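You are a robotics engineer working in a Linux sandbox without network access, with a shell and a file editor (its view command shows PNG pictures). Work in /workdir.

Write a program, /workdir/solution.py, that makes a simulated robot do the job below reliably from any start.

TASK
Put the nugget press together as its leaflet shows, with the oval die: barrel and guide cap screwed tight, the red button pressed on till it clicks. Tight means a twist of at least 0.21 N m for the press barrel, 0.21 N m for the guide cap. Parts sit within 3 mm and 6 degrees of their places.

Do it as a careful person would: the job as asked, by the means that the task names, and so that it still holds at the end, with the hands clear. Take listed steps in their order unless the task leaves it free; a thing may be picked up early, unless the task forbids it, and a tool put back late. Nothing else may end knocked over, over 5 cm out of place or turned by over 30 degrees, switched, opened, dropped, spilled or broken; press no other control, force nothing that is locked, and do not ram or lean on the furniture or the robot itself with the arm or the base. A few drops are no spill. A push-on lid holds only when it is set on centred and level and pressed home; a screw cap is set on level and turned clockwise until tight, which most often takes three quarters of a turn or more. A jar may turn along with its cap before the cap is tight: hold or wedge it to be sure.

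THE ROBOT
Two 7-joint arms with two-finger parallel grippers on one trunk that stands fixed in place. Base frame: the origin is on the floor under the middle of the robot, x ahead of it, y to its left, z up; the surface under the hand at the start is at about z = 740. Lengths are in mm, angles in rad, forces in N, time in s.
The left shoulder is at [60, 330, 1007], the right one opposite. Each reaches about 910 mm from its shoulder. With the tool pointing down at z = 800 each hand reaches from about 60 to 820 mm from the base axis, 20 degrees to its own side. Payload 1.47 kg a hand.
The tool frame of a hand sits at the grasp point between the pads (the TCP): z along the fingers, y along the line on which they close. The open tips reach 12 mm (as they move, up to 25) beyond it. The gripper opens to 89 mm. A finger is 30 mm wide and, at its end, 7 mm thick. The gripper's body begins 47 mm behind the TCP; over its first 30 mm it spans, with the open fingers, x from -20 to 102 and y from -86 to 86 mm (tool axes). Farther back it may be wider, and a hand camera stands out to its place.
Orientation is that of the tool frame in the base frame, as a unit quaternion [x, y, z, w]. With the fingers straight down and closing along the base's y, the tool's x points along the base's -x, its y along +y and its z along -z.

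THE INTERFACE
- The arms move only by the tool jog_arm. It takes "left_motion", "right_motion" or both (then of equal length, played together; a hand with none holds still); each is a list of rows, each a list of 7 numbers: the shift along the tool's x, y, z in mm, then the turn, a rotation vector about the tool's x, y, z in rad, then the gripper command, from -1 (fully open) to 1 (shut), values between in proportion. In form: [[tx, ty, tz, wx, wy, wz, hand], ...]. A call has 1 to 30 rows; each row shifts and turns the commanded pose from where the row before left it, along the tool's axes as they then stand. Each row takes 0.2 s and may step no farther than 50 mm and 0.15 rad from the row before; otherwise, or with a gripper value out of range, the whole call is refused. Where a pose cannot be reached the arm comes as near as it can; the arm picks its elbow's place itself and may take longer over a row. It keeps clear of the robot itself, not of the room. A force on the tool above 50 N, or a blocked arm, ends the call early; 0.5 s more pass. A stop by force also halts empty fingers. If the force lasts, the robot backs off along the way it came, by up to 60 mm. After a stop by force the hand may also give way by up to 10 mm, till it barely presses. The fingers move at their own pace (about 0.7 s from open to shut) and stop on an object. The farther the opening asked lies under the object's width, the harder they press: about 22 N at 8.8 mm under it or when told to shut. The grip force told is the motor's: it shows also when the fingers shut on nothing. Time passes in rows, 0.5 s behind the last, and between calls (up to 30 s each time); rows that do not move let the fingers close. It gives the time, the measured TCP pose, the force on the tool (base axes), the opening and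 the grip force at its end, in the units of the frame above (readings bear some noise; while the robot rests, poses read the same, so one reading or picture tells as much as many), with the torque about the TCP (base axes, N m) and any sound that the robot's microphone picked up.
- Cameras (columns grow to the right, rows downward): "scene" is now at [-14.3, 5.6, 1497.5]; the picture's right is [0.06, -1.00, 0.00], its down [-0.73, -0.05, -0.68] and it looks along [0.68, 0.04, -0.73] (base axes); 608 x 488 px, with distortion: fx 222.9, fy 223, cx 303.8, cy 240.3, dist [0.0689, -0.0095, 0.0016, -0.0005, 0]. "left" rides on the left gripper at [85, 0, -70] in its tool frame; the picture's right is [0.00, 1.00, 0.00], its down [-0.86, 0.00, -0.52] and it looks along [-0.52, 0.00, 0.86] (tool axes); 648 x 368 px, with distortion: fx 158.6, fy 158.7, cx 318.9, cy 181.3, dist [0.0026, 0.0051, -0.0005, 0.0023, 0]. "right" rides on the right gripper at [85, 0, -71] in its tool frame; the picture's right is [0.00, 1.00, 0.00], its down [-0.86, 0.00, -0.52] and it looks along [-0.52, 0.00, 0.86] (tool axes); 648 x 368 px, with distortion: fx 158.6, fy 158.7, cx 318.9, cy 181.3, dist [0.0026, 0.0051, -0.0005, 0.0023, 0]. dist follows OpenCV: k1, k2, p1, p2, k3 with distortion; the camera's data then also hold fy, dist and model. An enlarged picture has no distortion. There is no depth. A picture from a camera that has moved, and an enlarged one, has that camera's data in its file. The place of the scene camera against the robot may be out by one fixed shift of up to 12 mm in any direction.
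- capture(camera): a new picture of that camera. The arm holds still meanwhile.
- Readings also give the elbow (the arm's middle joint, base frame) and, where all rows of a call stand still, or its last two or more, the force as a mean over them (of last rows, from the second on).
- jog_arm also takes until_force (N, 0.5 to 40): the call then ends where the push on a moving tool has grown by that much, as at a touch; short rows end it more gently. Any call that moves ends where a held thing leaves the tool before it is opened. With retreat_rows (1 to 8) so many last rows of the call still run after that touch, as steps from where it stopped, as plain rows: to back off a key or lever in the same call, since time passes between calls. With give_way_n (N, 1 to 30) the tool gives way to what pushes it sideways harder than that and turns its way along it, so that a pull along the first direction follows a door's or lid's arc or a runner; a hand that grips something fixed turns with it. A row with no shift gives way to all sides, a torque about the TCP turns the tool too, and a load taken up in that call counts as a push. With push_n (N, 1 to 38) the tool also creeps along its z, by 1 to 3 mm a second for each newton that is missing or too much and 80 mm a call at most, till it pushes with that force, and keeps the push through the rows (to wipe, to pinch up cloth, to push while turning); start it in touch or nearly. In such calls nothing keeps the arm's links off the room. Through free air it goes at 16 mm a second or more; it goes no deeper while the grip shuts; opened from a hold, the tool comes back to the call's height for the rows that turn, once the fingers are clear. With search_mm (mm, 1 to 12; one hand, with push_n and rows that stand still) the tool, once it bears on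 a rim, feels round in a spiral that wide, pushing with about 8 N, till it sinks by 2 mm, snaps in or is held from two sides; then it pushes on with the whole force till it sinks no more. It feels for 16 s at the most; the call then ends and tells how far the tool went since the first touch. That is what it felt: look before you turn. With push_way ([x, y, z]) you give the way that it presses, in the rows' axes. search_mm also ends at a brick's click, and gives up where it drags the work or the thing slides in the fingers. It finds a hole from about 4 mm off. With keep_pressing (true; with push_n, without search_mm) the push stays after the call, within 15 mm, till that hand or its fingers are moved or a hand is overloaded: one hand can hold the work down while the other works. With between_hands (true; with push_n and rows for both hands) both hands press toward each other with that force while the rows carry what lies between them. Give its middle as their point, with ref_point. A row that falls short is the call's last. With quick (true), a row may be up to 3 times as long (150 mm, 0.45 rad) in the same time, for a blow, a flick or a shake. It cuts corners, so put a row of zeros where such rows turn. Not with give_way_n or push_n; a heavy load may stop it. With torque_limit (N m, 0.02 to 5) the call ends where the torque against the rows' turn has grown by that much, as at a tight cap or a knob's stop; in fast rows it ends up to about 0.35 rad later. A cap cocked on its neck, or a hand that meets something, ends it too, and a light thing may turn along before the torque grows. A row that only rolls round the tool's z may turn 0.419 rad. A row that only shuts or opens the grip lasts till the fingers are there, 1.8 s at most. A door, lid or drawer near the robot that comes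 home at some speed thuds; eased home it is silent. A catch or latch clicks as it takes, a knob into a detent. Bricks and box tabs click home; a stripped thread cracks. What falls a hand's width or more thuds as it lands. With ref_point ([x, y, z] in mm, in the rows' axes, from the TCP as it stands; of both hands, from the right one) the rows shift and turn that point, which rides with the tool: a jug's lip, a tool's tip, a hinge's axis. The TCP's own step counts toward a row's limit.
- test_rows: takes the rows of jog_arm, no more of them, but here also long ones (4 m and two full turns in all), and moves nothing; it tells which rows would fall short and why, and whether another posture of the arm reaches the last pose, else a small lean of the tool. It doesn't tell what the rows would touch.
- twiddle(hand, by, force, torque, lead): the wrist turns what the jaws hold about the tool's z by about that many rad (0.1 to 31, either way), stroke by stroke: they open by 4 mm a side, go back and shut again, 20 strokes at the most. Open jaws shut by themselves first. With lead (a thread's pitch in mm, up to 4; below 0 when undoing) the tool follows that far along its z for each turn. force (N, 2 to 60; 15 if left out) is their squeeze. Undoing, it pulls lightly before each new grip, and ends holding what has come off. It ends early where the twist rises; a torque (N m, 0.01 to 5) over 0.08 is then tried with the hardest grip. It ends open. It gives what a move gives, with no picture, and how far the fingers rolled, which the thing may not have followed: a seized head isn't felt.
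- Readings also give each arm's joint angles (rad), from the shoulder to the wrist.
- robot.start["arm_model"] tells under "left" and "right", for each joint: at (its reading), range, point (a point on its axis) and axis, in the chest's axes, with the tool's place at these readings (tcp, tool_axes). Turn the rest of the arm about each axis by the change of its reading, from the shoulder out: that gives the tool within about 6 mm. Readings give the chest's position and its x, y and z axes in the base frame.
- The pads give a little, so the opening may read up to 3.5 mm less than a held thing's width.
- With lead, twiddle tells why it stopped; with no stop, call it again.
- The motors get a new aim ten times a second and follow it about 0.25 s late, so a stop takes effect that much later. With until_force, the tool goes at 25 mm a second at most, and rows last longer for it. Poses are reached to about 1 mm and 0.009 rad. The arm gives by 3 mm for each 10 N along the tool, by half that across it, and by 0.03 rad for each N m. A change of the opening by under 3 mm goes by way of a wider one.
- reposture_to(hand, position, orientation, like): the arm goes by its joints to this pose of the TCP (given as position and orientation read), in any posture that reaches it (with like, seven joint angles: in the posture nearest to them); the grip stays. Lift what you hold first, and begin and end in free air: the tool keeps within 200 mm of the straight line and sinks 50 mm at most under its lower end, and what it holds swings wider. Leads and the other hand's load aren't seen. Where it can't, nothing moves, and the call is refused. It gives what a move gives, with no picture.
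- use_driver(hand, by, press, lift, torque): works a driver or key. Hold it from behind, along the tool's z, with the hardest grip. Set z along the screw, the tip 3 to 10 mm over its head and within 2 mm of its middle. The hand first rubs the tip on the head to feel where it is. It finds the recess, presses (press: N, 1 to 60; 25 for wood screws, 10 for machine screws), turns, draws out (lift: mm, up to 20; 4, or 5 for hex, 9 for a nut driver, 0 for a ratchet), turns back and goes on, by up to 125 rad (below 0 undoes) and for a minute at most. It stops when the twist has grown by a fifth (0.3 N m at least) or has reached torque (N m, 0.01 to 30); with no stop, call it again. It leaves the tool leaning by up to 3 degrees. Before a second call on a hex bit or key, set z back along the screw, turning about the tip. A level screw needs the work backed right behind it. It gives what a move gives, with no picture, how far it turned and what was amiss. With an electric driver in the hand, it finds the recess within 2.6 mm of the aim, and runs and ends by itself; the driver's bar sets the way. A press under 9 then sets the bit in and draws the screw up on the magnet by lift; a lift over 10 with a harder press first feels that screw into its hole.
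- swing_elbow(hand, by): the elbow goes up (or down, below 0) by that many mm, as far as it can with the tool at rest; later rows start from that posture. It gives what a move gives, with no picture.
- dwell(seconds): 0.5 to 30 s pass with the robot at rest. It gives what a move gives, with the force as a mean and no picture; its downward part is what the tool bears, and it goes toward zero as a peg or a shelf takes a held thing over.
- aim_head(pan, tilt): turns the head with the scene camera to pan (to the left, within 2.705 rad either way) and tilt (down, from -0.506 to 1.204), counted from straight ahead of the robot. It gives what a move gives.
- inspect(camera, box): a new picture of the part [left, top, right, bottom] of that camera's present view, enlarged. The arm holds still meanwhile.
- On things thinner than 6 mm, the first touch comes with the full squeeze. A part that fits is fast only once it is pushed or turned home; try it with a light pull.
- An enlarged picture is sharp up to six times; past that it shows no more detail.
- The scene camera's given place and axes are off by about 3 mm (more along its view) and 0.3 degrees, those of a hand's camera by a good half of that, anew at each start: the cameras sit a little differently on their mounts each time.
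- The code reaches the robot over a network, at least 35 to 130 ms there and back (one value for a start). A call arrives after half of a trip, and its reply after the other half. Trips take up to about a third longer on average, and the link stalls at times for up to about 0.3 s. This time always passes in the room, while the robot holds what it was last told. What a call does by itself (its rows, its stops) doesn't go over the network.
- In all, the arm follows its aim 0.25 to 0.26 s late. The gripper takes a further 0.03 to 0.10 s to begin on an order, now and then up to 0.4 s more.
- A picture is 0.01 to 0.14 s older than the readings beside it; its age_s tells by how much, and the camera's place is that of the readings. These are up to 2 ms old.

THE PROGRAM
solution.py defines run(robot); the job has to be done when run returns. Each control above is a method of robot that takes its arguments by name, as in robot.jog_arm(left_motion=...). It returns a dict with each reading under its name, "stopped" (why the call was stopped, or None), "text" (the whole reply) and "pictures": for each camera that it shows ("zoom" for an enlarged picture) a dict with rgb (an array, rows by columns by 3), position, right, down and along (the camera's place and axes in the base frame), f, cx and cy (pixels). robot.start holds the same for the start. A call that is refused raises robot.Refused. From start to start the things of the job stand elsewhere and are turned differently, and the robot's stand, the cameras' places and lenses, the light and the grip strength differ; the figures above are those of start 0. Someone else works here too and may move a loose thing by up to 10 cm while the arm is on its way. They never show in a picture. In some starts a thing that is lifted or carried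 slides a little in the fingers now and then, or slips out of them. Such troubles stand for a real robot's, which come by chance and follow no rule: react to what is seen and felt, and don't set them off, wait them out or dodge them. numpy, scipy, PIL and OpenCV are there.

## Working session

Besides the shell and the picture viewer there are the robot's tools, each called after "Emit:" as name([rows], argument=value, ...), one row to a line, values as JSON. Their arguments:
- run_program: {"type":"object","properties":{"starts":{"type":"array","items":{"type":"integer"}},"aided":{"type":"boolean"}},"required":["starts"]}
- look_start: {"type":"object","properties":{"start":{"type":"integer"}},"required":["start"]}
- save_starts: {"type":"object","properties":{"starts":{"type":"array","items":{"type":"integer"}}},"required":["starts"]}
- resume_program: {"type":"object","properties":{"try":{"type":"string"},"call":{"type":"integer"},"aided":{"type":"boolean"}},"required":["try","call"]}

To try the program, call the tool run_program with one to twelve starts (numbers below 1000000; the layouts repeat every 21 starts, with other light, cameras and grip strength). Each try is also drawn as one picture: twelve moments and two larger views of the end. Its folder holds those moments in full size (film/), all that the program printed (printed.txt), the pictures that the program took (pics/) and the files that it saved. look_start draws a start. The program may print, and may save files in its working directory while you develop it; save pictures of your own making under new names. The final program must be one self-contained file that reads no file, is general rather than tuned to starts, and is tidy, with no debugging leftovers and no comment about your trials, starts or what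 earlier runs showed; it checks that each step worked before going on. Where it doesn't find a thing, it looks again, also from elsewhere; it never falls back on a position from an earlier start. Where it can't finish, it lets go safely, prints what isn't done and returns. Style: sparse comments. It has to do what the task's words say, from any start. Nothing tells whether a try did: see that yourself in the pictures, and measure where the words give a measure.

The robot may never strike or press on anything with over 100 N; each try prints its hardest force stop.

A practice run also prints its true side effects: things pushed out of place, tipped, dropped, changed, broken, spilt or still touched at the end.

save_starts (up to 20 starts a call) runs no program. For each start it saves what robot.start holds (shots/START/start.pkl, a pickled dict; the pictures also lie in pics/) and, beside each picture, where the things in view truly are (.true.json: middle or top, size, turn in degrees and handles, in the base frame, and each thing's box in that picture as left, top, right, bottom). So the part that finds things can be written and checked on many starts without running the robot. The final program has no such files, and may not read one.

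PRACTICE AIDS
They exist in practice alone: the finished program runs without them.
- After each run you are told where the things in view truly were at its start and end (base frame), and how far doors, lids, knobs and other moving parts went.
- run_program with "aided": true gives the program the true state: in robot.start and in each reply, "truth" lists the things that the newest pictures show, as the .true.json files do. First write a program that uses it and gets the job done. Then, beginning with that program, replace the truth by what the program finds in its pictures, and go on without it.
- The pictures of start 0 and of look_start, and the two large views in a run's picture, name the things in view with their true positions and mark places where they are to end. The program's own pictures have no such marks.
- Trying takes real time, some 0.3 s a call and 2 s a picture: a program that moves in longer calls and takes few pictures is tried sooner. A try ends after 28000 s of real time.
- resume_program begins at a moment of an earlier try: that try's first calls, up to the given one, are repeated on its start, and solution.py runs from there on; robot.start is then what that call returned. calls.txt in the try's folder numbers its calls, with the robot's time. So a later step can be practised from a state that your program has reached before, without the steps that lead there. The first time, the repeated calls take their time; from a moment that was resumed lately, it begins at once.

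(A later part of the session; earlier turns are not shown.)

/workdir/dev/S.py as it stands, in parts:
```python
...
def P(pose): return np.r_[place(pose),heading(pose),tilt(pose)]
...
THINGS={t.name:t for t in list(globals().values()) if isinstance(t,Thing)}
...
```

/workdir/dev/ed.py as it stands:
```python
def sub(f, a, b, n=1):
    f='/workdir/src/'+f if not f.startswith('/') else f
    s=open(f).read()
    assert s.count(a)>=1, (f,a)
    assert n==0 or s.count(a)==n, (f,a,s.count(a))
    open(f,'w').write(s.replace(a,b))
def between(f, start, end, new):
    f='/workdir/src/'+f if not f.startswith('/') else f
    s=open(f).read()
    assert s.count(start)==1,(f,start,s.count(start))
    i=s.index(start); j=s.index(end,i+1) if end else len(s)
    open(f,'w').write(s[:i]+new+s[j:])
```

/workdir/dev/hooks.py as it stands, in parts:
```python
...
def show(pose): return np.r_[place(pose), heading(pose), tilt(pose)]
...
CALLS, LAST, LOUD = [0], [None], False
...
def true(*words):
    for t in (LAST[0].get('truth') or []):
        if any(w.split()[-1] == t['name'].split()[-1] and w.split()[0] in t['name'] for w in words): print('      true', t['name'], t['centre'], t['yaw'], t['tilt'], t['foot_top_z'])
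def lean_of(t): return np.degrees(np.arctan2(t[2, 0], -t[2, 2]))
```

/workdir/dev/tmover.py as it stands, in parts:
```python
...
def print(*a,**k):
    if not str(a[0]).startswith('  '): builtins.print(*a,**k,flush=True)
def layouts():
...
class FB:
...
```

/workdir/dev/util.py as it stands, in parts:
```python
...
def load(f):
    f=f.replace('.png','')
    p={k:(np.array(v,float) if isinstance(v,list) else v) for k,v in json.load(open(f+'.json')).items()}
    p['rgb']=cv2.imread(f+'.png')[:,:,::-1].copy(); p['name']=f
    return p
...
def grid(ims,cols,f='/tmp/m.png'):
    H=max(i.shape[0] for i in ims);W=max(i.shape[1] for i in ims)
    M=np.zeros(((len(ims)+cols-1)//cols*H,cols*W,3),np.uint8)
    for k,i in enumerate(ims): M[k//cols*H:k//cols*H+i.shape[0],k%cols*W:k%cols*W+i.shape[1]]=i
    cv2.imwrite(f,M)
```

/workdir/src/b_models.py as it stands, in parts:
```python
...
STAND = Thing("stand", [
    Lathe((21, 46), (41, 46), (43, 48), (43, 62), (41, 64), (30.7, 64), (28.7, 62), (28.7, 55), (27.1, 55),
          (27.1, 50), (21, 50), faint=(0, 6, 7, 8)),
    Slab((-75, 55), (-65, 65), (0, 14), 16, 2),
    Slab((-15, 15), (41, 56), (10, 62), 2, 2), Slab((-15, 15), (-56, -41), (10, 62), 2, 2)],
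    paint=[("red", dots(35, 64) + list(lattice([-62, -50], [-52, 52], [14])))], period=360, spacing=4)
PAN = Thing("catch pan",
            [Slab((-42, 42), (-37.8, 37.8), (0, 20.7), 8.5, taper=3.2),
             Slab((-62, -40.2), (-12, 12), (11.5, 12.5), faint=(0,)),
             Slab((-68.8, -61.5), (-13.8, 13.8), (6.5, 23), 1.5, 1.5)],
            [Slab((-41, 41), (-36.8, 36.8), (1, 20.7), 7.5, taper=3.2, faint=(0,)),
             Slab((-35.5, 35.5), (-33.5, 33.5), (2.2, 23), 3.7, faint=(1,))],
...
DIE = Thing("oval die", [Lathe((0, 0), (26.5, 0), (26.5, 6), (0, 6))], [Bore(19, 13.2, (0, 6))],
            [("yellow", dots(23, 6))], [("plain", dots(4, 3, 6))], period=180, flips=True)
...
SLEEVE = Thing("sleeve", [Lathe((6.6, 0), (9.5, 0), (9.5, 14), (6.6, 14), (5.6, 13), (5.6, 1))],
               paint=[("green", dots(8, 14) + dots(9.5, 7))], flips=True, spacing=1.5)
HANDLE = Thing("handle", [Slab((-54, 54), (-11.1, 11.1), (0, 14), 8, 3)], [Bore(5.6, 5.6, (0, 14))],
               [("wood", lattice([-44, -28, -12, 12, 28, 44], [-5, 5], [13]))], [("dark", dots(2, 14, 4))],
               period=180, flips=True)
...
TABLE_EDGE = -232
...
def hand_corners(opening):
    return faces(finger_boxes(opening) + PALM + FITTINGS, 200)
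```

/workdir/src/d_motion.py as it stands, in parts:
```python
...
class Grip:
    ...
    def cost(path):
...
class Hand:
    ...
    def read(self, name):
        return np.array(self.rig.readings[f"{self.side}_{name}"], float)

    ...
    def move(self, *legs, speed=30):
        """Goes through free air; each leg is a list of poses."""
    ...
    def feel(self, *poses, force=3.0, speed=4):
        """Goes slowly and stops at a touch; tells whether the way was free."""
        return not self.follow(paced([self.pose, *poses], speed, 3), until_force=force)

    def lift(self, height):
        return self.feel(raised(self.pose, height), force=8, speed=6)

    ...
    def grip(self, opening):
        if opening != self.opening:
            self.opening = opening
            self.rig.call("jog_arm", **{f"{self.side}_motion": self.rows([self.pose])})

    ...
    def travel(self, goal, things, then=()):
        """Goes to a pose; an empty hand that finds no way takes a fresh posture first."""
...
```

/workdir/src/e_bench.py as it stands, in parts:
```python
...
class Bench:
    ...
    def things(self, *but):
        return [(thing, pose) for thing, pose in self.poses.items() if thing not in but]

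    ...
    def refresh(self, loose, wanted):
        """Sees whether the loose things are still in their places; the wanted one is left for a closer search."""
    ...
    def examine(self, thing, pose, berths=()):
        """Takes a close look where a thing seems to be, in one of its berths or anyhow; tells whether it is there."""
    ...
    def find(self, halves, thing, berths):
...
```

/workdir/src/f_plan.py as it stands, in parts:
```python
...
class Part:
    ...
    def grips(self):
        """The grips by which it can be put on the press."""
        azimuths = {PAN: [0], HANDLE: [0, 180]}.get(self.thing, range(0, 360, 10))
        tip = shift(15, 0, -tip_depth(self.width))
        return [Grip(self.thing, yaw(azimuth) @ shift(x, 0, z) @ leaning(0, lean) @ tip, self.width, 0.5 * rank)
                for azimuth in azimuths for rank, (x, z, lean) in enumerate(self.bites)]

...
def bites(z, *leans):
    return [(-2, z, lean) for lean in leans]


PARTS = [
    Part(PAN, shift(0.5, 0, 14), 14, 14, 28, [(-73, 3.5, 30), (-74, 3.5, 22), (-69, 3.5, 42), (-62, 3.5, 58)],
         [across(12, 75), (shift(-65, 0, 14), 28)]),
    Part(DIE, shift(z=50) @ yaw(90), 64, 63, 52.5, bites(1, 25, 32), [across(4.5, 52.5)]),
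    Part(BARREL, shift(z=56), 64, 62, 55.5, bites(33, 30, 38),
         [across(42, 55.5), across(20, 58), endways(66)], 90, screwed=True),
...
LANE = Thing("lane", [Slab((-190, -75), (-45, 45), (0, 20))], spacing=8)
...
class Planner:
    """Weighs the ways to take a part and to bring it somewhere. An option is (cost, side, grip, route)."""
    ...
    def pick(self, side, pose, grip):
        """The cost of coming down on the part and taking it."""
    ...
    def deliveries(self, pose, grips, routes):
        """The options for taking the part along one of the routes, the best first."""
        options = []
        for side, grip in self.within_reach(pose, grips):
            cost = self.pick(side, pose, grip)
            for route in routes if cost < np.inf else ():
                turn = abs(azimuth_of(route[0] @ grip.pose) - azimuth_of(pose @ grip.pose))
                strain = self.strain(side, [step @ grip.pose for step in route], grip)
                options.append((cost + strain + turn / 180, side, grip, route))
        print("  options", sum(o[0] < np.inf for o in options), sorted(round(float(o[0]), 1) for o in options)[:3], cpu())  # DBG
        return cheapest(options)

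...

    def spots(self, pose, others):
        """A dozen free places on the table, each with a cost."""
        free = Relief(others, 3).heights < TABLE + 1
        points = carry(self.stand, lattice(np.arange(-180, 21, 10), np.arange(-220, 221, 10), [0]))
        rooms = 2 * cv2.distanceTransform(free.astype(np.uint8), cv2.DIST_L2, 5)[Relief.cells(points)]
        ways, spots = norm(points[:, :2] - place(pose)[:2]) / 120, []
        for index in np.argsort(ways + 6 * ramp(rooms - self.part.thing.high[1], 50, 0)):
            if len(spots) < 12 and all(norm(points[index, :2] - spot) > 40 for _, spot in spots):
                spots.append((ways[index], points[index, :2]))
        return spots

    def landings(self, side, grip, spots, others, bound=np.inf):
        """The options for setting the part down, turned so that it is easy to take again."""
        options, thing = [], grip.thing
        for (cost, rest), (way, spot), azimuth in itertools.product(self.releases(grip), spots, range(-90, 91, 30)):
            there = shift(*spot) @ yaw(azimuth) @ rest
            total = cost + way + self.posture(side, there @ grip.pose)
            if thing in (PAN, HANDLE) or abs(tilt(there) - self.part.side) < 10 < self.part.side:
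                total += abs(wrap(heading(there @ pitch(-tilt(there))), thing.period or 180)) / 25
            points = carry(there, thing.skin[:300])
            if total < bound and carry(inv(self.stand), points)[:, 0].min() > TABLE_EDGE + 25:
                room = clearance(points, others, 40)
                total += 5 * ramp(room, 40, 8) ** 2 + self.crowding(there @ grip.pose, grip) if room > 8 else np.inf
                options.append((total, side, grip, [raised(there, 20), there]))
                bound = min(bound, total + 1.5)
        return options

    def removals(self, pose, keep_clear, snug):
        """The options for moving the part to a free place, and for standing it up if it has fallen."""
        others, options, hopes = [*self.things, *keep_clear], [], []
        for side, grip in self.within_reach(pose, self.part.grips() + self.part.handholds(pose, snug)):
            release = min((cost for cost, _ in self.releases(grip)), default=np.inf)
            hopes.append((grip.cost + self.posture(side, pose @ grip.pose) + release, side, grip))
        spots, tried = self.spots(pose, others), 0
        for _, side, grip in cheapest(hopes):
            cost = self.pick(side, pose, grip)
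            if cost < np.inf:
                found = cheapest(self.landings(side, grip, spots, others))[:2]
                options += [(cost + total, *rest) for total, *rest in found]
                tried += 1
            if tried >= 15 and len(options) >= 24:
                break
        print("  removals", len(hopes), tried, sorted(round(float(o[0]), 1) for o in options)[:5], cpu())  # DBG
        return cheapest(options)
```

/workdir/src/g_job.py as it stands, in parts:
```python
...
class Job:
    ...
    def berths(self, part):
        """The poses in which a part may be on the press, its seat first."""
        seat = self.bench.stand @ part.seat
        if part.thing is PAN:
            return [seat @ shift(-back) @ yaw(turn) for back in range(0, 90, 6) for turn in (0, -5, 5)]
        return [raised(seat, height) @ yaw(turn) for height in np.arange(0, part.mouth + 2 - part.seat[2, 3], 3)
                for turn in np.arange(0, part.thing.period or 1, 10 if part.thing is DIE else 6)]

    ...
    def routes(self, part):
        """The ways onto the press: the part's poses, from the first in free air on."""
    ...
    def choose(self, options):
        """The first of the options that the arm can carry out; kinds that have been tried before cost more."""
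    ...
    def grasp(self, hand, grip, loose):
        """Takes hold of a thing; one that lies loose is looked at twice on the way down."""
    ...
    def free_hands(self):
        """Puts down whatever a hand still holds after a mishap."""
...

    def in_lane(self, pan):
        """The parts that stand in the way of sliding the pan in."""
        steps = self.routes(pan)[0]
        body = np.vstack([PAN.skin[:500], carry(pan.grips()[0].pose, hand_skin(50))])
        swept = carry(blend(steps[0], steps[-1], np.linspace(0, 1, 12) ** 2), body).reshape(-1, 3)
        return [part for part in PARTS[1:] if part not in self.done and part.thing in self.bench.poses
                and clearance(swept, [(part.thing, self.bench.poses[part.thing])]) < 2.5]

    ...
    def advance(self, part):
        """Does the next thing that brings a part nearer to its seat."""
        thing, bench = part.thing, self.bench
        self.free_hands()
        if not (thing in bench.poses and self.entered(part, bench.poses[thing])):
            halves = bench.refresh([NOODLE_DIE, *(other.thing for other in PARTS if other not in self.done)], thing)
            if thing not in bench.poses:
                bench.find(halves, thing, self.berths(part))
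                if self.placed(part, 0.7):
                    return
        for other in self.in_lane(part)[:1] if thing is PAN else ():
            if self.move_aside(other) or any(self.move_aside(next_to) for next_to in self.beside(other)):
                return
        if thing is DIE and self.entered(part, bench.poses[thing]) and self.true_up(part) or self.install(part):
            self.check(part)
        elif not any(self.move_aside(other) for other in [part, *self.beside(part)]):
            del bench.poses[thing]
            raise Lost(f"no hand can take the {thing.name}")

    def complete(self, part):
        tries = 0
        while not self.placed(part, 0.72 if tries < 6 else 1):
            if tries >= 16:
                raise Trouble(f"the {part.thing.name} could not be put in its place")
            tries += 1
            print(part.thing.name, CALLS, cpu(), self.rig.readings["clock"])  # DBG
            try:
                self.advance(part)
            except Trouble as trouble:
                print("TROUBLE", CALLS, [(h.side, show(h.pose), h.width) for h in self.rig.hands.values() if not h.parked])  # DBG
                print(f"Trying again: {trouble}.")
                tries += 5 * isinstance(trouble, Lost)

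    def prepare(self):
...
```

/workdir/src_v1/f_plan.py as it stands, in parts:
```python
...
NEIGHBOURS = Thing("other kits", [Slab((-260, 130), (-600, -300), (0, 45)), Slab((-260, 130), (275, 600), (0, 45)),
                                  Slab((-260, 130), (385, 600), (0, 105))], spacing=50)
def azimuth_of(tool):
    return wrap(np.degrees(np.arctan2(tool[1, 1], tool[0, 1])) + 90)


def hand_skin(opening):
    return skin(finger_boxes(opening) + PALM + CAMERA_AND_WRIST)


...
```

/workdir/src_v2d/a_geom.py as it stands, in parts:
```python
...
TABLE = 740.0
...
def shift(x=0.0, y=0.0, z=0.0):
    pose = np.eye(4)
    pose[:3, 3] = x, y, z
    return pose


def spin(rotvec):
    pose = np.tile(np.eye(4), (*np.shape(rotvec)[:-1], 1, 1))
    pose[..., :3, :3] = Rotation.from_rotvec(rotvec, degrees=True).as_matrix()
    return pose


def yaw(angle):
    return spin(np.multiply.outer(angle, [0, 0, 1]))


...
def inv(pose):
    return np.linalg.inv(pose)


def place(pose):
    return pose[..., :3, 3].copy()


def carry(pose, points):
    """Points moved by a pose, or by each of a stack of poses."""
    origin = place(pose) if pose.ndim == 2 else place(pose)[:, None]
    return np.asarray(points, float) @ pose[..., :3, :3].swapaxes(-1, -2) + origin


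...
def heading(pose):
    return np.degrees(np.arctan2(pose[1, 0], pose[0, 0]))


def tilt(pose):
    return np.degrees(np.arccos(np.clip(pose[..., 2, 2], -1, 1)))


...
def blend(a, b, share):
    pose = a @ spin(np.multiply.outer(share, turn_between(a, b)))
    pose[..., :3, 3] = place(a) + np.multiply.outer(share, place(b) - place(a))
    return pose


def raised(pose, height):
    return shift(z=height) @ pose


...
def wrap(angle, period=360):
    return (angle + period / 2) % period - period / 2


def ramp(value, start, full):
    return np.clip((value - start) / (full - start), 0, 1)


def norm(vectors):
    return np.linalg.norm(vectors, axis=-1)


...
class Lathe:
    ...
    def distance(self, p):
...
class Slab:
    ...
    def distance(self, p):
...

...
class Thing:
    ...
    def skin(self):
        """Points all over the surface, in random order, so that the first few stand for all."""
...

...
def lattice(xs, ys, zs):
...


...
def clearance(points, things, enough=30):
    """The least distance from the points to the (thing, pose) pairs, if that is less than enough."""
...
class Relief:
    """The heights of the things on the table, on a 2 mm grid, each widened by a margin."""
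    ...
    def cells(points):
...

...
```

```bash
cd /workdir; cat > /tmp/e4.py <<'E'
exec(open('/workdir/dev/ed.py').read())
sub('f_plan.py','TABLE_EDGE + 25','TABLE_EDGE + 8')
between('f_plan.py','    def spots(self, pose, others):','    def landings','''    def spots(self, pose, others):
        """Up to a dozen free places on the table, each with a cost."""
        free, thing = Relief(others, 3).heights < TABLE + 1, self.part.thing
        points = carry(self.stand, lattice(np.arange(-190, 41, 10), np.arange(-250, 231, 10), [0]))
        rooms = 2 * cv2.distanceTransform(free.astype(np.uint8), cv2.DIST_L2, 5)[Relief.cells(points)] - thing.high[1]
        inward = carry(inv(self.stand), points)[:, 0] - TABLE_EDGE - thing.high[1]
        ways, spots = norm(points[:, :2] - place(pose)[:2]) / 120 + 2 * ramp(inward, 45, 10), []
        for index in np.argsort(ways + 6 * ramp(rooms, 50, 0)):
            if len(spots) < 12 and rooms[index] > 6 and inward[index] > 10:
                if all(norm(points[index, :2] - spot) > 40 for _, spot in spots):
                    spots.append((ways[index], points[index, :2]))
        return spots

''')
sub('f_plan.py','''            cost = self.pick(side, pose, grip)
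            if cost < np.inf:
                found =''','''            cost, shut = self.pick(side, pose, grip), carry(raised(pose @ grip.pose, 3), hand_skin(grip.width))
            if cost < np.inf and clearance(shut, self.things) > 2:
                found =''')
sub('f_plan.py','''            if tried >= 15 and len(options) >= 24:
''','''            if tried >= (15 if len(options) >= 24 else 60):
''')
sub('g_job.py','''    def in_lane(self, pan):''','''    def push_over(self, handle):
        """Tips over a handle that has landed on its edge, with a finger against its top."""
        fallen = self.bench.poses[HANDLE]
        pose = self.bench.poses[HANDLE] = shift(*carry(fallen, HANDLE.middle)[:2], TABLE) @ yaw(heading(fallen))
        tips = replace(handle, width=14, bites=bites(15.5, 30, 42, 18)).grips()
        ends = [pose @ shift(y=way) for way in (26, -26)]
        ends = [[end] for end in ends if clearance(carry(end, HANDLE.skin[:300]), self.bench.things(HANDLE)) > 2]
        plan = self.choose(Planner(handle, self.bench).deliveries(pose, tips, ends))
        self.bench.poses[HANDLE] = fallen
        if not plan:
            return False
        hand, grip, (end,) = plan
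        hand.grip(grip.opening)
        hand.travel(raised(pose @ grip.pose, 25), self.bench.things(), then=[end @ grip.pose])
        del self.bench.poses[HANDLE]
        hand.feel(pose @ grip.pose, speed=3)
        hand.feel(end @ grip.pose, force=8, speed=2)
        hand.lift(30)
        self.bench.examine(HANDLE, blend(pose, end, 0.7))
        return True

    def in_lane(self, pan):''')
sub('g_job.py','''        if thing is DIE and self.entered''','''        if thing is HANDLE and abs(bench.poses[thing][2, 1]) > 0.85 and self.push_over(part):
            return
        if thing is DIE and self.entered''')
sub('g_job.py','tries += 5 * isinstance','tries += 7 * isinstance')
E
python /tmp/e4.py
cat > dev/tlane.py <<'E'
exec(open('/workdir/dev/tmover.py').read().split("if __name__")[0])
L=layouts()
for st in sorted(L)[int(sys.argv[1])::2]:
    poses=dict(L[st]); job=Job.__new__(Job); job.bench=FB(poses); job.done=[]; out=[]; t=time.time()
    for _ in range(6):
        lane=job.in_lane(PARTS[0])
        if lane: part=lane[0]; lanes=[(LANE,poses[STAND]),(LANE,poses[PAN]@shift(30))]
        elif Planner(PARTS[0],job.bench).deliveries(poses[PAN],PARTS[0].grips(),job.routes(PARTS[0])): out.append('OK'); break
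        else: part=PARTS[0]; lanes=[]
        pl=Planner(part,job.bench); n=len(pl.spots(poses[part.thing],pl.things+lanes))
        o=pl.removals(poses[part.thing],lanes,False)
        if not o: out.append(('NONE',part.thing.name,n)); break
        p=o[0][3][1]; poses[part.thing]=shift(*place(p)[:2],TABLE)@yaw(heading(p)); out.append((part.thing.name,n,round(float(o[0][0]),1),place(inv(poses[STAND])@p)[:2].round().tolist(),round(float(tilt(p)))))
    print(st,out,round(time.time()-t))
E
(timeout 200 python dev/tlane.py 0 > /tmp/t1.txt 2>&1 & timeout 200 python dev/tlane.py 1 > /tmp/t2.txt 2>&1; wait); sort -n /tmp/t1.txt /tmp/t2.txt
```

```text
0 ['OK'] 0
1 ['OK'] 0
2 [('guide cap', 7, 2.5, [-150.0, -250.0], 1), 'OK'] 7
3 [('guide cap', 7, 6.0, [-48.0, 179.0], 9), 'OK'] 8
4 [('barrel', 8, 2.6, [-40.0, 230.0], 0), 'OK'] 11
5 ['OK'] 0
6 ['OK'] 0
7 [('barrel', 9, 2.2, [-120.0, -250.0], 0), 'OK'] 10
8 [('guide cap', 6, 3.2, [-150.0, -210.0], 1), 'OK'] 9
9 ['OK'] 0
10 ['OK'] 0
11 [('barrel', 8, 2.2, [-30.0, 140.0], 0), 'OK'] 11
12 ['OK'] 0
13 ['OK'] 0
14 [('barrel', 7, 2.8, [-120.0, -250.0], 0), 'OK'] 11
15 [('guide cap', 6, 5.2, [-50.0, 170.0], 1), 'OK'] 9
16 [('barrel', 5, 2.3, [-50.0, 120.0], 0), 'OK'] 10
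17 [('barrel', 4, 2.7, [-20.0, 230.0], 0), 'OK'] 10
18 ['OK'] 0
19 ['OK'] 0
```

```bash
cd /workdir; cat > /tmp/e5.py <<'E'
exec(open('/workdir/dev/ed.py').read())
sub('f_plan.py','''        points = carry(self.stand, lattice(np.arange(-190, 41, 10), np.arange(-250, 231, 10), [0]))
''','''        grid = lattice(np.arange(-190, 31, 10), np.arange(-250, 231, 10), [0])
        points, (x, y, _) = carry(self.stand, grid), grid.T
''')
sub('f_plan.py','''        inward = carry(inv(self.stand), points)[:, 0] - TABLE_EDGE - thing.high[1]
''','''        inward = np.minimum(x - TABLE_EDGE, NEIGHBOURS.distance(grid)) - thing.high[1]
''')
sub('f_plan.py','points, (x, y, _) = carry(self.stand, grid), grid.T','points = carry(self.stand, grid)')
sub('f_plan.py','np.minimum(x - TABLE_EDGE','np.minimum(grid[:, 0] - TABLE_EDGE')
E
python /tmp/e5.py
cat > dev/x_edge.py <<'E'

def _work(self):
    self.prepare()
    self.complete(PARTS[0]); self.done.append(PARTS[0])
    part, bench, t0, edges = PARTS[6], self.bench, time.time(), 0
    rng = np.random.default_rng(1)
    for k in range(12):
        if time.time() - t0 > 420 or edges >= 2 and abs(bench.poses.get(HANDLE, np.eye(4))[2, 1]) < .85: break
        try:
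            self.free_hands()
            if HANDLE not in bench.poses:
                halves = bench.refresh([HANDLE], HANDLE)
                bench.find(halves, HANDLE, self.berths(part))
            pose = bench.poses[HANDLE]
            print('ROUND', k, show(pose), CALLS); true('handle')
            if abs(pose[2, 1]) > 0.85:
                edges += 1
                print('EDGE', self.push_over(part)); continue
            spot = min(Planner(part, bench).spots(bench.stand @ shift(-40, -150), bench.things(HANDLE)), key=lambda s: s[0])[1]
            there = shift(*spot, TABLE + 65) @ yaw(wrap(heading(pose), 180) * .5 + heading(pose) - wrap(heading(pose), 180))
            plan = self.choose(Planner(part, bench).deliveries(pose, part.grips(), [[there, there @ spin([s * 42, 0, 0])] for s in (1, -1)]))
            if not plan: break
            hand, grip, route = plan
            self.grasp(hand, grip, loose=True); hand.lift(12)
            hand.travel(route[0] @ grip.pose, bench.things())
            hand.move([route[1] @ grip.pose])
            hand.load = None; hand.grip(70); hand.move([raised(hand.pose, 40)])
            bench.examine(HANDLE, shift(*spot, TABLE) @ yaw(heading(there)))
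        except Trouble as e:
            print('Trying', e)
    print('EDGES', edges, HANDLE in bench.poses and show(bench.poses[HANDLE]))
Job.work = _work
E
python dev/mk.py dev/x_edge.py
cat > /tmp/d6.py <<'E'
exec(open('/workdir/dev/tmover.py').read().split("if __name__")[0])
log=pickle.load(open('/workdir/runs/037_start6/log.pkl','rb'))
e=[e for e in log if e['n']>1000][0]; poses={THINGS[n]:q for n,q in e['poses'].items()}
job=Job.__new__(Job); job.bench=FB(poses)
def ch(o):
    print([(round(float(c),1),s,round(azimuth_of(r[0]@g.pose)),round(lean_of(r[0]@g.pose))) for c,s,g,r in o][:6]); return None
job.choose=ch; job.push_over(PARTS[6])
log=pickle.load(open('/workdir/runs/037_start10/log.pkl','rb'))
e=[e for e in log if e['n']>715][0]; poses={THINGS[n]:q for n,q in e['poses'].items()}
for c,s,g,r in Planner(PARTS[5],FB(poses)).removals(poses[SLEEVE],[],False)[:8:2]:
    t=poses[SLEEVE]@g.pose; print(round(c,1),s,g.width,round(azimuth_of(t)),round(lean_of(t)),'lowest',carry(t,hand_corners(g.width))[:,2].min().round(),P(r[1]).round())
E
python /tmp/d6.py; (timeout 200 python dev/tlane.py 0 > /tmp/t1.txt 2>&1 & timeout 200 python dev/tlane.py 1 > /tmp/t2.txt 2>&1; wait); sort -n /tmp/t1.txt /tmp/t2.txt | grep -v "\['OK"
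```

```text
1968 solution.py
[(0.0, 'right', 29, 30), (0.0, 'right', 29, 30), (0.5, 'right', 29, 42), (0.5, 'right', 29, 42), (1.0, 'right', 29, 18), (1.0, 'right', 29, 18)]
9.4 right 19 90 70 lowest 804.0 [621. -90. 756. 180. 168.]
14.4 right 19 90 30 lowest 797.0 [ 583. -102.  756.  -90.  162.]
2 [('guide cap', 7, 3.3, [-70.0, 160.0], 1), 'OK'] 9
3 [('guide cap', 6, 6.0, [-48.0, 179.0], 9), 'OK'] 8
4 [('barrel', 7, 3.2, [30.0, 190.0], 0), 'OK'] 13
7 [('barrel', 8, 3.6, [-120.0, -250.0], 0), 'OK'] 11
8 [('guide cap', 6, 3.2, [-150.0, -210.0], 1), 'OK'] 7
11 [('barrel', 8, 2.2, [-30.0, 140.0], 0), 'OK'] 10
14 [('barrel', 7, 3.3, [-190.0, 110.0], 0), 'OK'] 11
15 [('guide cap', 6, 5.2, [-50.0, 170.0], 1), 'OK'] 9
16 [('barrel', 4, 2.3, [-50.0, 120.0], 0), 'OK'] 9
17 [('barrel', 4, 4.1, [20.0, 220.0], 0), 'OK'] 9
```

Emit:
run_program(starts=[14,4,3,7,17,2], aided=true)

```text
start 14: the program ran to its end; ended at 609 s after 299 calls; force stops 0; side effects: none; picture: runs/038_start14/film.png
truly, at the start (base frame, mm): catch pan middle [719.0, -212.0, 751.0], turned -89.0 degrees; oval die middle [629.0, 55.0, 758.0], turned -72.0 degrees; press piston middle [728.0, 87.0, 801.0], turned -55.0 degrees; portion sleeve middle [636.0, -220.0, 747.0], turned -75.0 degrees; press handle middle [722.0, -306.0, 747.0], turned -163.0 degrees; press barrel middle [582.0, -80.0, 773.0], turned -126.0 degrees; guide cap middle [553.0, -181.0, 753.0], turned -135.0 degrees; handle button middle [542.0, -267.0, 748.0], turned -162.0 degrees; noodle die middle [633.0, 141.0, 758.0], turned -92.0 degrees; die board middle [631.0, 98.0, 747.0], turned -92.0 degrees; enamel pot cover middle [598.0, 340.0, 761.0], turned -90.0 degrees; party box cover middle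 [628.0, -472.0, 757.0], turned 0.0 degrees; gauze strainer middle [726.0, 262.0, 752.0], turned -90.0 degrees; gold divider middle [568.0, -607.0, 768.0], turned -90.0 degrees; nugget press stand middle [713.0, -70.0, 772.0], turned -90.0 degrees; gold divider middle [568.0, -637.0, 768.0], turned -90.0 degrees
truly, at the end (base frame, mm): catch pan middle [711.0, -70.0, 765.0], turned -90.0 degrees; oval die middle [629.0, 55.0, 758.0], turned -72.0 degrees; press piston middle [728.0, 87.0, 801.0], turned -55.0 degrees; portion sleeve middle [636.0, -220.0, 747.0], turned -75.0 degrees; press handle middle [704.0, -203.0, 751.0], turned 162.0 degrees; press barrel middle [533.0, 40.0, 773.0], turned -86.0 degrees; guide cap middle [553.0, -181.0, 753.0], turned -135.0 degrees; handle button middle [542.0, -267.0, 748.0], turned -162.0 degrees; gold divider middle [568.0, -607.0, 768.0], turned -90.0 degrees; gold divider middle [568.0, -637.0, 768.0], turned -90.0 degrees; divider holder middle [568.0, -622.0, 749.0], turned -90.0 degrees; charcoal cartridge middle [588.0, 530.0, 761.0], turned -90.0 degrees; filter bowl middle [723.0, 597.0, 772.0], turned -90.0 degrees; party box cover middle [628.0, -472.0, 757.0], turned 0.0 degrees; oil filter pot middle [723.0, 425.0, 790.0], turned -90.0 degrees; roll rack middle [730.0, -760.0, 749.0], turned 0.0 degrees
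Not in place: oval die, barrel, piston, guide cap, sleeve, handle, button.

start 4: the program ran to its end; ended at 588 s after 300 calls; force stops 0; side effects: none; picture: runs/038_start4/film.png
truly, at the start (base frame, mm): catch pan middle [721.0, -213.0, 751.0], turned -92.0 degrees; oval die middle [589.0, 35.0, 758.0], turned -59.0 degrees; press piston middle [696.0, 60.0, 801.0], turned -80.0 degrees; portion sleeve middle [613.0, -323.0, 747.0], turned 81.0 degrees; press handle middle [777.0, -307.0, 747.0], turned 1.0 degrees; press barrel middle [552.0, -83.0, 773.0], turned -96.0 degrees; guide cap middle [597.0, -221.0, 753.0], turned -102.0 degrees; handle button middle [525.0, -265.0, 748.0], turned 50.0 degrees; noodle die middle [573.0, 119.0, 758.0], turned -79.0 degrees; die board middle [581.0, 77.0, 747.0], turned -79.0 degrees; party box cover middle [628.0, -472.0, 757.0], turned 0.0 degrees; gold divider middle [568.0, -607.0, 768.0], turned -90.0 degrees
truly, at the end (base frame, mm): catch pan middle [711.0, -70.0, 765.0], turned -90.0 degrees; oval die middle [589.0, 35.0, 758.0], turned -59.0 degrees; press piston middle [696.0, 60.0, 801.0], turned -80.0 degrees; portion sleeve middle [613.0, -323.0, 747.0], turned 81.0 degrees; press handle middle [675.0, -282.0, 751.0], turned -19.0 degrees; press barrel middle [754.0, 120.0, 773.0], turned -106.0 degrees; guide cap middle [597.0, -221.0, 753.0], turned -102.0 degrees; handle button middle [525.0, -265.0, 748.0], turned 50.0 degrees; gold divider middle [568.0, -607.0, 768.0], turned -90.0 degrees; gold divider middle [568.0, -637.0, 768.0], turned -90.0 degrees; divider holder middle [568.0, -622.0, 749.0], turned -90.0 degrees; charcoal cartridge middle [588.0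, 530.0, 761.0], turned -90.0 degrees; filter bowl middle [723.0, 597.0, 772.0], turned -90.0 degrees; party box cover middle [628.0, -472.0, 757.0], turned 0.0 degrees; oil filter pot middle [723.0, 425.0, 790.0], turned -90.0 degrees; roll rack middle [730.0, -760.0, 749.0], turned 0.0 degrees
Not in place: oval die, barrel, piston, guide cap, sleeve, handle, button.

start 3: the program ran to its end; ended at 640 s after 391 calls; force stops 0; side effects: none; picture: runs/038_start3/film.png
truly, at the start (base frame, mm): catch pan middle [720.0, -112.0, 751.0], turned -86.0 degrees; oval die middle [582.0, 164.0, 758.0], turned -86.0 degrees; press piston middle [736.0, 255.0, 801.0], turned -113.0 degrees; portion sleeve middle [721.0, -189.0, 747.0], turned -1.0 degrees; press handle middle [581.0, -235.0, 747.0], turned -168.0 degrees; press barrel middle [729.0, 156.0, 773.0], turned -115.0 degrees; guide cap middle [581.0, -19.0, 753.0], turned -125.0 degrees; handle button middle [599.0, 67.0, 748.0], turned -178.0 degrees; noodle die middle [605.0, 247.0, 758.0], turned -106.0 degrees; die board middle [593.0, 206.0, 747.0], turned -106.0 degrees; party box cover middle [628.0, -372.0, 757.0], turned 0.0 degrees; gold divider middle [568.0, -507.0, 768.0], turned -90.0 degrees; enamel pot cover middle [598.0, 440.0, 761.0], turned -90.0 degrees
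truly, at the end (base frame, mm): catch pan middle [710.0, 30.0, 765.0], turned -90.0 degrees; oval die middle [582.0, 164.0, 758.0], turned -86.0 degrees; press piston middle [736.0, 255.0, 801.0], turned -113.0 degrees; portion sleeve middle [721.0, -189.0, 747.0], turned -1.0 degrees; press handle middle [676.0, -123.0, 747.0], turned -150.0 degrees; press barrel middle [729.0, 156.0, 773.0], turned -115.0 degrees; guide cap middle [673.0, 201.0, 753.0], turned -133.0 degrees; handle button middle [599.0, 67.0, 748.0], turned -178.0 degrees; gold divider middle [568.0, -537.0, 768.0], turned -90.0 degrees; gold divider middle [568.0, -507.0, 768.0], turned -90.0 degrees; charcoal cartridge middle [588.0, 630.0, 761.0], turned -90.0 degrees; divider holder middle [568.0, -522.0, 749.0], turned -90.0 degrees; oil filter pot middle [723.0, 525.0, 790.0], turned -90.0 degrees; enamel pot cover middle [598.0, 440.0, 761.0], turned -90.0 degrees; filter bowl middle [723.0, 697.0, 772.0], turned -90.0 degrees; roll rack middle [730.0, -660.0, 749.0], turned 0.0 degrees
Trying the handle is not where it was
Not in place: oval die, barrel, piston, guide cap, sleeve, handle, button.

start 7: the program ran to its end; ended at 592 s after 274 calls; force stops 0; side effects: none; picture: runs/038_start7/film.png
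truly, at the start (base frame, mm): catch pan middle [708.0, -64.0, 751.0], turned -93.0 degrees; oval die middle [601.0, 234.0, 758.0], turned -49.0 degrees; press piston middle [706.0, 265.0, 801.0], turned -118.0 degrees; portion sleeve middle [556.0, -107.0, 747.0], turned -110.0 degrees; press handle middle [734.0, -171.0, 747.0], turned -36.0 degrees; press barrel middle [581.0, 75.0, 773.0], turned -81.0 degrees; guide cap middle [554.0, -42.0, 753.0], turned -96.0 degrees; handle button middle [620.0, -91.0, 748.0], turned 77.0 degrees; noodle die middle [570.0, 314.0, 758.0], turned -69.0 degrees; die board middle [585.0, 274.0, 747.0], turned -69.0 degrees; party box cover middle [628.0, -322.0, 757.0], turned 0.0 degrees; nugget press stand middle [713.0, 80.0, 772.0], turned -90.0 degrees; enamel pot cover middle [598.0, 490.0, 761.0], turned -90.0 degrees; gauze strainer middle [726.0, 412.0, 752.0], turned -90.0 degrees; gold divider middle [568.0, -457.0, 768.0], turned -90.0 degrees
truly, at the end (base frame, mm): catch pan middle [711.0, 81.0, 765.0], turned -90.0 degrees; oval die middle [601.0, 234.0, 758.0], turned -49.0 degrees; press piston middle [706.0, 265.0, 801.0], turned -118.0 degrees; portion sleeve middle [556.0, -107.0, 747.0], turned -110.0 degrees; press handle middle [697.0, -37.0, 751.0], turned -6.0 degrees; press barrel middle [602.0, -171.0, 773.0], turned -101.0 degrees; guide cap middle [554.0, -42.0, 753.0], turned -96.0 degrees; handle button middle [620.0, -91.0, 748.0], turned 77.0 degrees; gold divider middle [568.0, -487.0, 768.0], turned -90.0 degrees; charcoal cartridge middle [588.0, 680.0, 761.0], turned -90.0 degrees; gold divider middle [568.0, -457.0, 768.0], turned -90.0 degrees; enamel pot cover middle [598.0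, 490.0, 761.0], turned -90.0 degrees; divider holder middle [568.0, -472.0, 749.0], turned -90.0 degrees; oil filter pot middle [723.0, 575.0, 790.0], turned -90.0 degrees; roll rack middle [730.0, -610.0, 749.0], turned 0.0 degrees; filter bowl middle [723.0, 747.0, 772.0], turned -90.0 degrees
Not in place: oval die, barrel, piston, guide cap, sleeve, handle, button.

start 17: the program ran to its end; ended at 590 s after 266 calls; force stops 0; side effects: none; picture: runs/038_start17/film.png
truly, at the start (base frame, mm): catch pan middle [697.0, -133.0, 751.0], turned -91.0 degrees; oval die middle [598.0, 137.0, 758.0], turned -70.0 degrees; press piston middle [719.0, 168.0, 801.0], turned 80.0 degrees; portion sleeve middle [528.0, 134.0, 747.0], turned 57.0 degrees; press handle middle [656.0, -227.0, 747.0], turned 179.0 degrees; press barrel middle [572.0, 18.0, 773.0], turned -156.0 degrees; guide cap middle [551.0, -104.0, 753.0], turned -86.0 degrees; handle button middle [564.0, -208.0, 748.0], turned 133.0 degrees; party box cover middle [628.0, -372.0, 757.0], turned 0.0 degrees; noodle die middle [598.0, 223.0, 758.0], turned -90.0 degrees; die board middle [598.0, 180.0, 747.0], turned -90.0 degrees; gold divider middle [568.0, -507.0, 768.0], turned -90.0 degrees; gold divider middle [568.0, -537.0, 768.0], turned -90.0 degrees; divider holder middle [568.0, -522.0, 749.0], turned -90.0 degrees; nugget press stand middle [713.0, 30.0, 772.0], turned -90.0 degrees; enamel pot cover middle [598.0, 440.0, 761.0], turned -90.0 degrees
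truly, at the end (base frame, mm): catch pan middle [711.0, 31.0, 765.0], turned -90.0 degrees; oval die middle [598.0, 137.0, 758.0], turned -70.0 degrees; press piston middle [719.0, 168.0, 801.0], turned 80.0 degrees; portion sleeve middle [528.0, 134.0, 747.0], turned 57.0 degrees; press handle middle [687.0, -116.0, 751.0], turned 177.0 degrees; press barrel middle [744.0, 251.0, 773.0], turned -136.0 degrees; guide cap middle [551.0, -104.0, 753.0], turned -86.0 degrees; handle button middle [564.0, -208.0, 748.0], turned 133.0 degrees; gold divider middle [568.0, -537.0, 768.0], turned -90.0 degrees; gold divider middle [568.0, -507.0, 768.0], turned -90.0 degrees; charcoal cartridge middle [588.0, 630.0, 761.0], turned -90.0 degrees; divider holder middle [568.0, -522.0, 749.0], turned -90.0 degrees; oil filter pot middle [723.0, 525.0, 790.0], turned -90.0 degrees; enamel pot cover middle [598.0, 440.0, 761.0], turned -90.0 degrees; filter bowl middle [723.0, 697.0, 772.0], turned -90.0 degrees; roll rack middle [730.0, -660.0, 749.0], turned 0.0 degrees
Not in place: oval die, barrel, piston, guide cap, sleeve, handle, button.

start 2: the program ran to its end; ended at 561 s after 283 calls; force stops 0; side effects: none; picture: runs/038_start2/film.png
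truly, at the start (base frame, mm): catch pan middle [727.0, -127.0, 751.0], turned -97.0 degrees; oval die middle [558.0, 139.0, 758.0], turned -74.0 degrees; press piston middle [711.0, 241.0, 801.0], turned 15.0 degrees; portion sleeve middle [559.0, -132.0, 747.0], turned 103.0 degrees; press handle middle [725.0, -212.0, 747.0], turned -4.0 degrees; press barrel middle [727.0, 156.0, 773.0], turned -81.0 degrees; guide cap middle [577.0, 14.0, 753.0], turned -110.0 degrees; handle button middle [637.0, -132.0, 748.0], turned -70.0 degrees; noodle die middle [564.0, 224.0, 758.0], turned -94.0 degrees; die board middle [561.0, 181.0, 747.0], turned -94.0 degrees; nugget press stand middle [713.0, 30.0, 772.0], turned -90.0 degrees; party box cover middle [628.0, -372.0, 757.0], turned 0.0 degrees; enamel pot cover middle [598.0, 440.0, 761.0], turned -90.0 degrees
truly, at the end (base frame, mm): catch pan middle [710.0, 30.0, 765.0], turned -90.0 degrees; oval die middle [558.0, 139.0, 758.0], turned -74.0 degrees; press piston middle [711.0, 241.0, 801.0], turned 15.0 degrees; portion sleeve middle [559.0, -132.0, 747.0], turned 103.0 degrees; press handle middle [708.0, -106.0, 751.0], turned 18.0 degrees; press barrel middle [727.0, 156.0, 773.0], turned -81.0 degrees; guide cap middle [653.0, 190.0, 753.0], turned -100.0 degrees; handle button middle [635.0, -135.0, 748.0], turned -70.0 degrees; gold divider middle [568.0, -537.0, 768.0], turned -90.0 degrees; gold divider middle [568.0, -507.0, 768.0], turned -90.0 degrees; charcoal cartridge middle [588.0, 630.0, 761.0], turned -90.0 degrees; divider holder middle [568.0, -522.0, 749.0], turned -90.0 degrees; oil filter pot middle [723.0, 525.0, 790.0], turned -90.0 degrees; enamel pot cover middle [598.0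, 440.0, 761.0], turned -90.0 degrees; filter bowl middle [723.0, 697.0, 772.0], turned -90.0 degrees; roll rack middle [730.0, -660.0, 749.0], turned 0.0 degrees
Not in place: oval die, barrel, piston, guide cap, sleeve, handle, button.
```

```bash
cd /workdir; for d in runs/038_*; do echo "== $d"; grep -A1 "ROUND\|EDGE\|Trying\|Stopped\|examine \(barrel\|guide\|catch\)" $d/log.txt | grep -v "^--\|options\|cpu.*mem [0-9]* [0-9]" | cut -c1-110 | tail -24; done
```

```text
== runs/038_start14
  examine barrel 0.76 [533.   40.1 740.2  40.1   0.2] [87] cpu 55 mem 345
      true press barrel [533.0, 40.0, 773.0] -86.0 0 [740.0, 806.0]
  examine catch pan 0.73 [723.9 -69.9 753.6  -0.1   0.9] [140] cpu 61 mem 345
      true catch pan [711.0, -70.0, 765.0] -90.0 0 [754.0, 777.0]
ROUND 0 [ 720.5 -308.3  740.    16.     0. ] [140]
      true press handle [722.0, -306.0, 747.0] -163.0 0 [740.0, 754.0]
ROUND 1 [ 698.9 -208.1  740.    17.     2.4] [179]
      true press handle [699.0, -208.0, 747.0] -163.0 0 [740.0, 754.0]
ROUND 2 [ 705.1 -196.3  751.   -18.4   88.5] [216]
      true press handle [702.0, -203.0, 751.0] 162.0 90 [740.0, 762.0]
EDGE True
ROUND 3 [ 704.4 -194.8  753.2  161.2   88.3] [236]
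      true press handle [708.0, -188.0, 751.0] 162.0 90 [740.0, 762.0]
EDGE True
ROUND 4 [ 700.7 -209.   751.3  162.1   89.4] [256]
      true press handle [703.0, -203.0, 751.0] 162.0 90 [740.0, 762.0]
EDGE True
ROUND 5 [ 705.8 -195.6  750.9  -18.1   89.8] [276]
      true press handle [708.0, -189.0, 751.0] 162.0 90 [740.0, 762.0]
EDGE True
EDGES 4 [ 700.9 -208.9  751.4  161.7   89.2]
Not in place: oval die, barrel, piston, guide cap, sleeve, handle, button.
== runs/038_start17
  examine barrel 0.77 [743.8 250.7 740.5  21.    0.1] [81] cpu 55 mem 344
      true press barrel [744.0, 251.0, 773.0] -136.0 0 [740.0, 806.0]
  examine catch pan 0.52 [723.7  30.9 752.9  -0.2   0.5] [123] cpu 61 mem 344
      true catch pan [711.0, 31.0, 765.0] -90.0 0 [754.0, 777.0]
ROUND 0 [ 653.9 -228.9  740.    -1.2    0. ] [123]
      true press handle [656.0, -227.0, 747.0] 179.0 0 [740.0, 754.0]
ROUND 1 [ 685.5 -107.1  749.9   -2.4   83.1] [161]
      true press handle [685.0, -101.0, 751.0] 178.0 90 [740.0, 762.0]
EDGE True
ROUND 2 [686.1 -77.2 750.9 177.7  88.9] [182]
      true press handle [687.0, -84.0, 751.0] 178.0 90 [740.0, 762.0]
EDGE True
ROUND 3 [ 686.  -107.1  751.1  178.4   89.3] [202]
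      true press handle [687.0, -100.0, 751.0] 179.0 90 [740.0, 762.0]
EDGE True
ROUND 4 [687.9 -77.6 750.8 176.7  88.9] [223]
      true press handle [687.0, -84.0, 751.0] 177.0 90 [740.0, 762.0]
EDGE True
ROUND 5 [ 686.3 -106.4  750.7  176.7   89.3] [243]
      true press handle [686.0, -100.0, 751.0] 177.0 90 [740.0, 762.0]
EDGE True
EDGES 5 [ 686.4 -122.5  751.4   -3.3   89.6]
Not in place: oval die, barrel, piston, guide cap, sleeve, handle, button.
== runs/038_start2
  examine guide cap 0.83 [652.9 190.3 740.2  10.    0.1] [82] cpu 46 mem 345
      true guide cap [653.0, 190.0, 753.0] -100.0 0 [740.0, 766.0]
  examine catch pan 0.78 [723.7  30.3 754.    0.3   0.5] [124] cpu 51 mem 345
      true catch pan [710.0, 30.0, 765.0] -90.0 0 [754.0, 777.0]
ROUND 0 [ 722.4 -214.   740.    -4.3    0. ] [124]
      true press handle [725.0, -212.0, 747.0] -4.0 0 [740.0, 754.0]
ROUND 1 [ 694.  -100.9  739.8    9.9    1.7] [161]
      true press handle [694.0, -101.0, 747.0] 10.0 0 [740.0, 754.0]
ROUND 2 [ 704.7 -109.3  739.8   39.3    0.7] [201]
      true press handle [704.0, -109.0, 747.0] 39.0 0 [740.0, 754.0]
ROUND 3 [699.7 -83.5 750.   17.7  81.2] [240]
      true press handle [698.0, -78.0, 751.0] 18.0 90 [740.0, 762.0]
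EDGE True
ROUND 4 [705.  -97.9 751.3  18.4  89. ] [260]
      true press handle [703.0, -91.0, 751.0] 18.0 90 [740.0, 762.0]
EDGE True
EDGES 2 [ 709.1 -113.5  751.7   18.3   88.9]
Not in place: oval die, barrel, piston, guide cap, sleeve, handle, button.
== runs/038_start3
  examine guide cap 0.74 [672.9 200.5 740.7  -8.2   0.1] [101] cpu 52 mem 345
      true guide cap [673.0, 201.0, 753.0] -133.0 0 [740.0, 766.0]
  examine catch pan 0.55 [723.6  30.2 753.1   0.    0.4] [149] cpu 58 mem 345
      true catch pan [710.0, 30.0, 765.0] -90.0 0 [754.0, 777.0]
ROUND 0 [ 578.5 -237.   740.    11.9    0. ] [149]
      true press handle [581.0, -235.0, 747.0] -168.0 0 [740.0, 754.0]
ROUND 1 [ 685.  -120.5  740.3    6.1    0.7] [184]
      true press handle [685.0, -121.0, 747.0] -174.0 0 [740.0, 754.0]
ROUND 2 [ 685.6 -115.6  741.2  -10.7    1.5] [221]
      true press handle [686.0, -116.0, 747.0] 169.0 0 [740.0, 754.0]
Trying the handle is not where it was
  standing 0.84 [ 591.4 -111.4  740.   -12.7    0. ] cpu 72 mem 345
ROUND 3 [ 592.8 -110.9  740.9  -12.7    0.9] [248]
      true press handle [593.0, -111.0, 747.0] 167.0 0 [740.0, 754.0]
ROUND 4 [ 680.7 -122.6  739.    -1.7    0.5] [281]
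      true press handle [680.0, -122.0, 747.0] 178.0 0 [740.0, 754.0]
ROUND 5 [ 682.6 -105.6  740.5   22.7    1.3] [316]
      true press handle [683.0, -106.0, 747.0] -157.0 0 [740.0, 754.0]
ROUND 6 [ 669.8 -128.7  740.6   28.5    5.8] [354]
      true press handle [670.0, -128.0, 747.0] -152.0 0 [740.0, 754.0]
EDGES 0 [ 676.5 -123.6  740.3   30.1    3.8]
Not in place: oval die, barrel, piston, guide cap, sleeve, handle, button.
== runs/038_start4
  examine barrel 0.68 [754.2 119.4 740.1  -9.9   0.1] [86] cpu 51 mem 345
      true press barrel [754.0, 120.0, 773.0] -106.0 0 [740.0, 806.0]
  examine catch pan 0.64 [724.3 -69.4 754.    0.4   1. ] [135] cpu 55 mem 345
      true catch pan [711.0, -70.0, 765.0] -90.0 0 [754.0, 777.0]
ROUND 0 [ 775.4 -307.4  740.     0.2    0. ] [135]
      true press handle [777.0, -307.0, 747.0] 1.0 0 [740.0, 754.0]
ROUND 1 [ 692.7 -235.   740.    15.5    1.1] [177]
      true press handle [692.0, -235.0, 747.0] 15.0 0 [740.0, 754.0]
ROUND 2 [ 690.6 -231.6  752.4  161.8   88.6] [217]
      true press handle [694.0, -224.0, 751.0] -18.0 90 [740.0, 762.0]
EDGE True
ROUND 3 [ 687.  -245.5  750.8  -18.2   88.5] [237]
      true press handle [689.0, -239.0, 751.0] -18.0 90 [740.0, 762.0]
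EDGE True
ROUND 4 [ 685.3 -247.5  751.7  -18.1   90. ] [257]
      true press handle [684.0, -254.0, 751.0] -18.0 90 [740.0, 762.0]
EDGE True
ROUND 5 [ 677.3 -274.1  751.   -18.5   89.7] [277]
      true press handle [680.0, -268.0, 751.0] -18.0 90 [740.0, 762.0]
EDGE True
EDGES 4 [ 676.9 -274.9  752.3  161.2   89.9]
Not in place: oval die, barrel, piston, guide cap, sleeve, handle, button.
== runs/038_start7
  examine barrel 0.69 [ 602.7 -170.2  740.9  -19.9    0.2] [90] cpu 58 mem 343
      true press barrel [603.0, -170.0, 773.0] -100.0 0 [740.0, 806.0]
  examine catch pan 0.66 [723.6  81.  753.9  -0.    0.6] [138] cpu 64 mem 343
      true catch pan [711.0, 81.0, 765.0] -90.0 0 [754.0, 777.0]
ROUND 0 [ 733.4 -175.   740.   -36.2    0. ] [138]
      true press handle [734.0, -171.0, 747.0] -36.0 0 [740.0, 754.0]
ROUND 1 [685.1 -78.9 739.6 -13.5   0.1] [173]
      true press handle [685.0, -79.0, 747.0] -14.0 0 [740.0, 754.0]
ROUND 2 [693.5 -45.  750.5  -5.1  89.8] [231]
      true press handle [694.0, -38.0, 751.0] -5.0 90 [740.0, 762.0]
EDGE True
ROUND 3 [693.2 -45.5 754.2  -5.4  87.1] [251]
      true press handle [694.0, -54.0, 751.0] -5.0 90 [740.0, 762.0]
EDGE True
EDGES 2 [696.2 -30.3 752.6  -6.7  89.3]
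Not in place: oval die, barrel, piston, guide cap, sleeve, handle, button.
```

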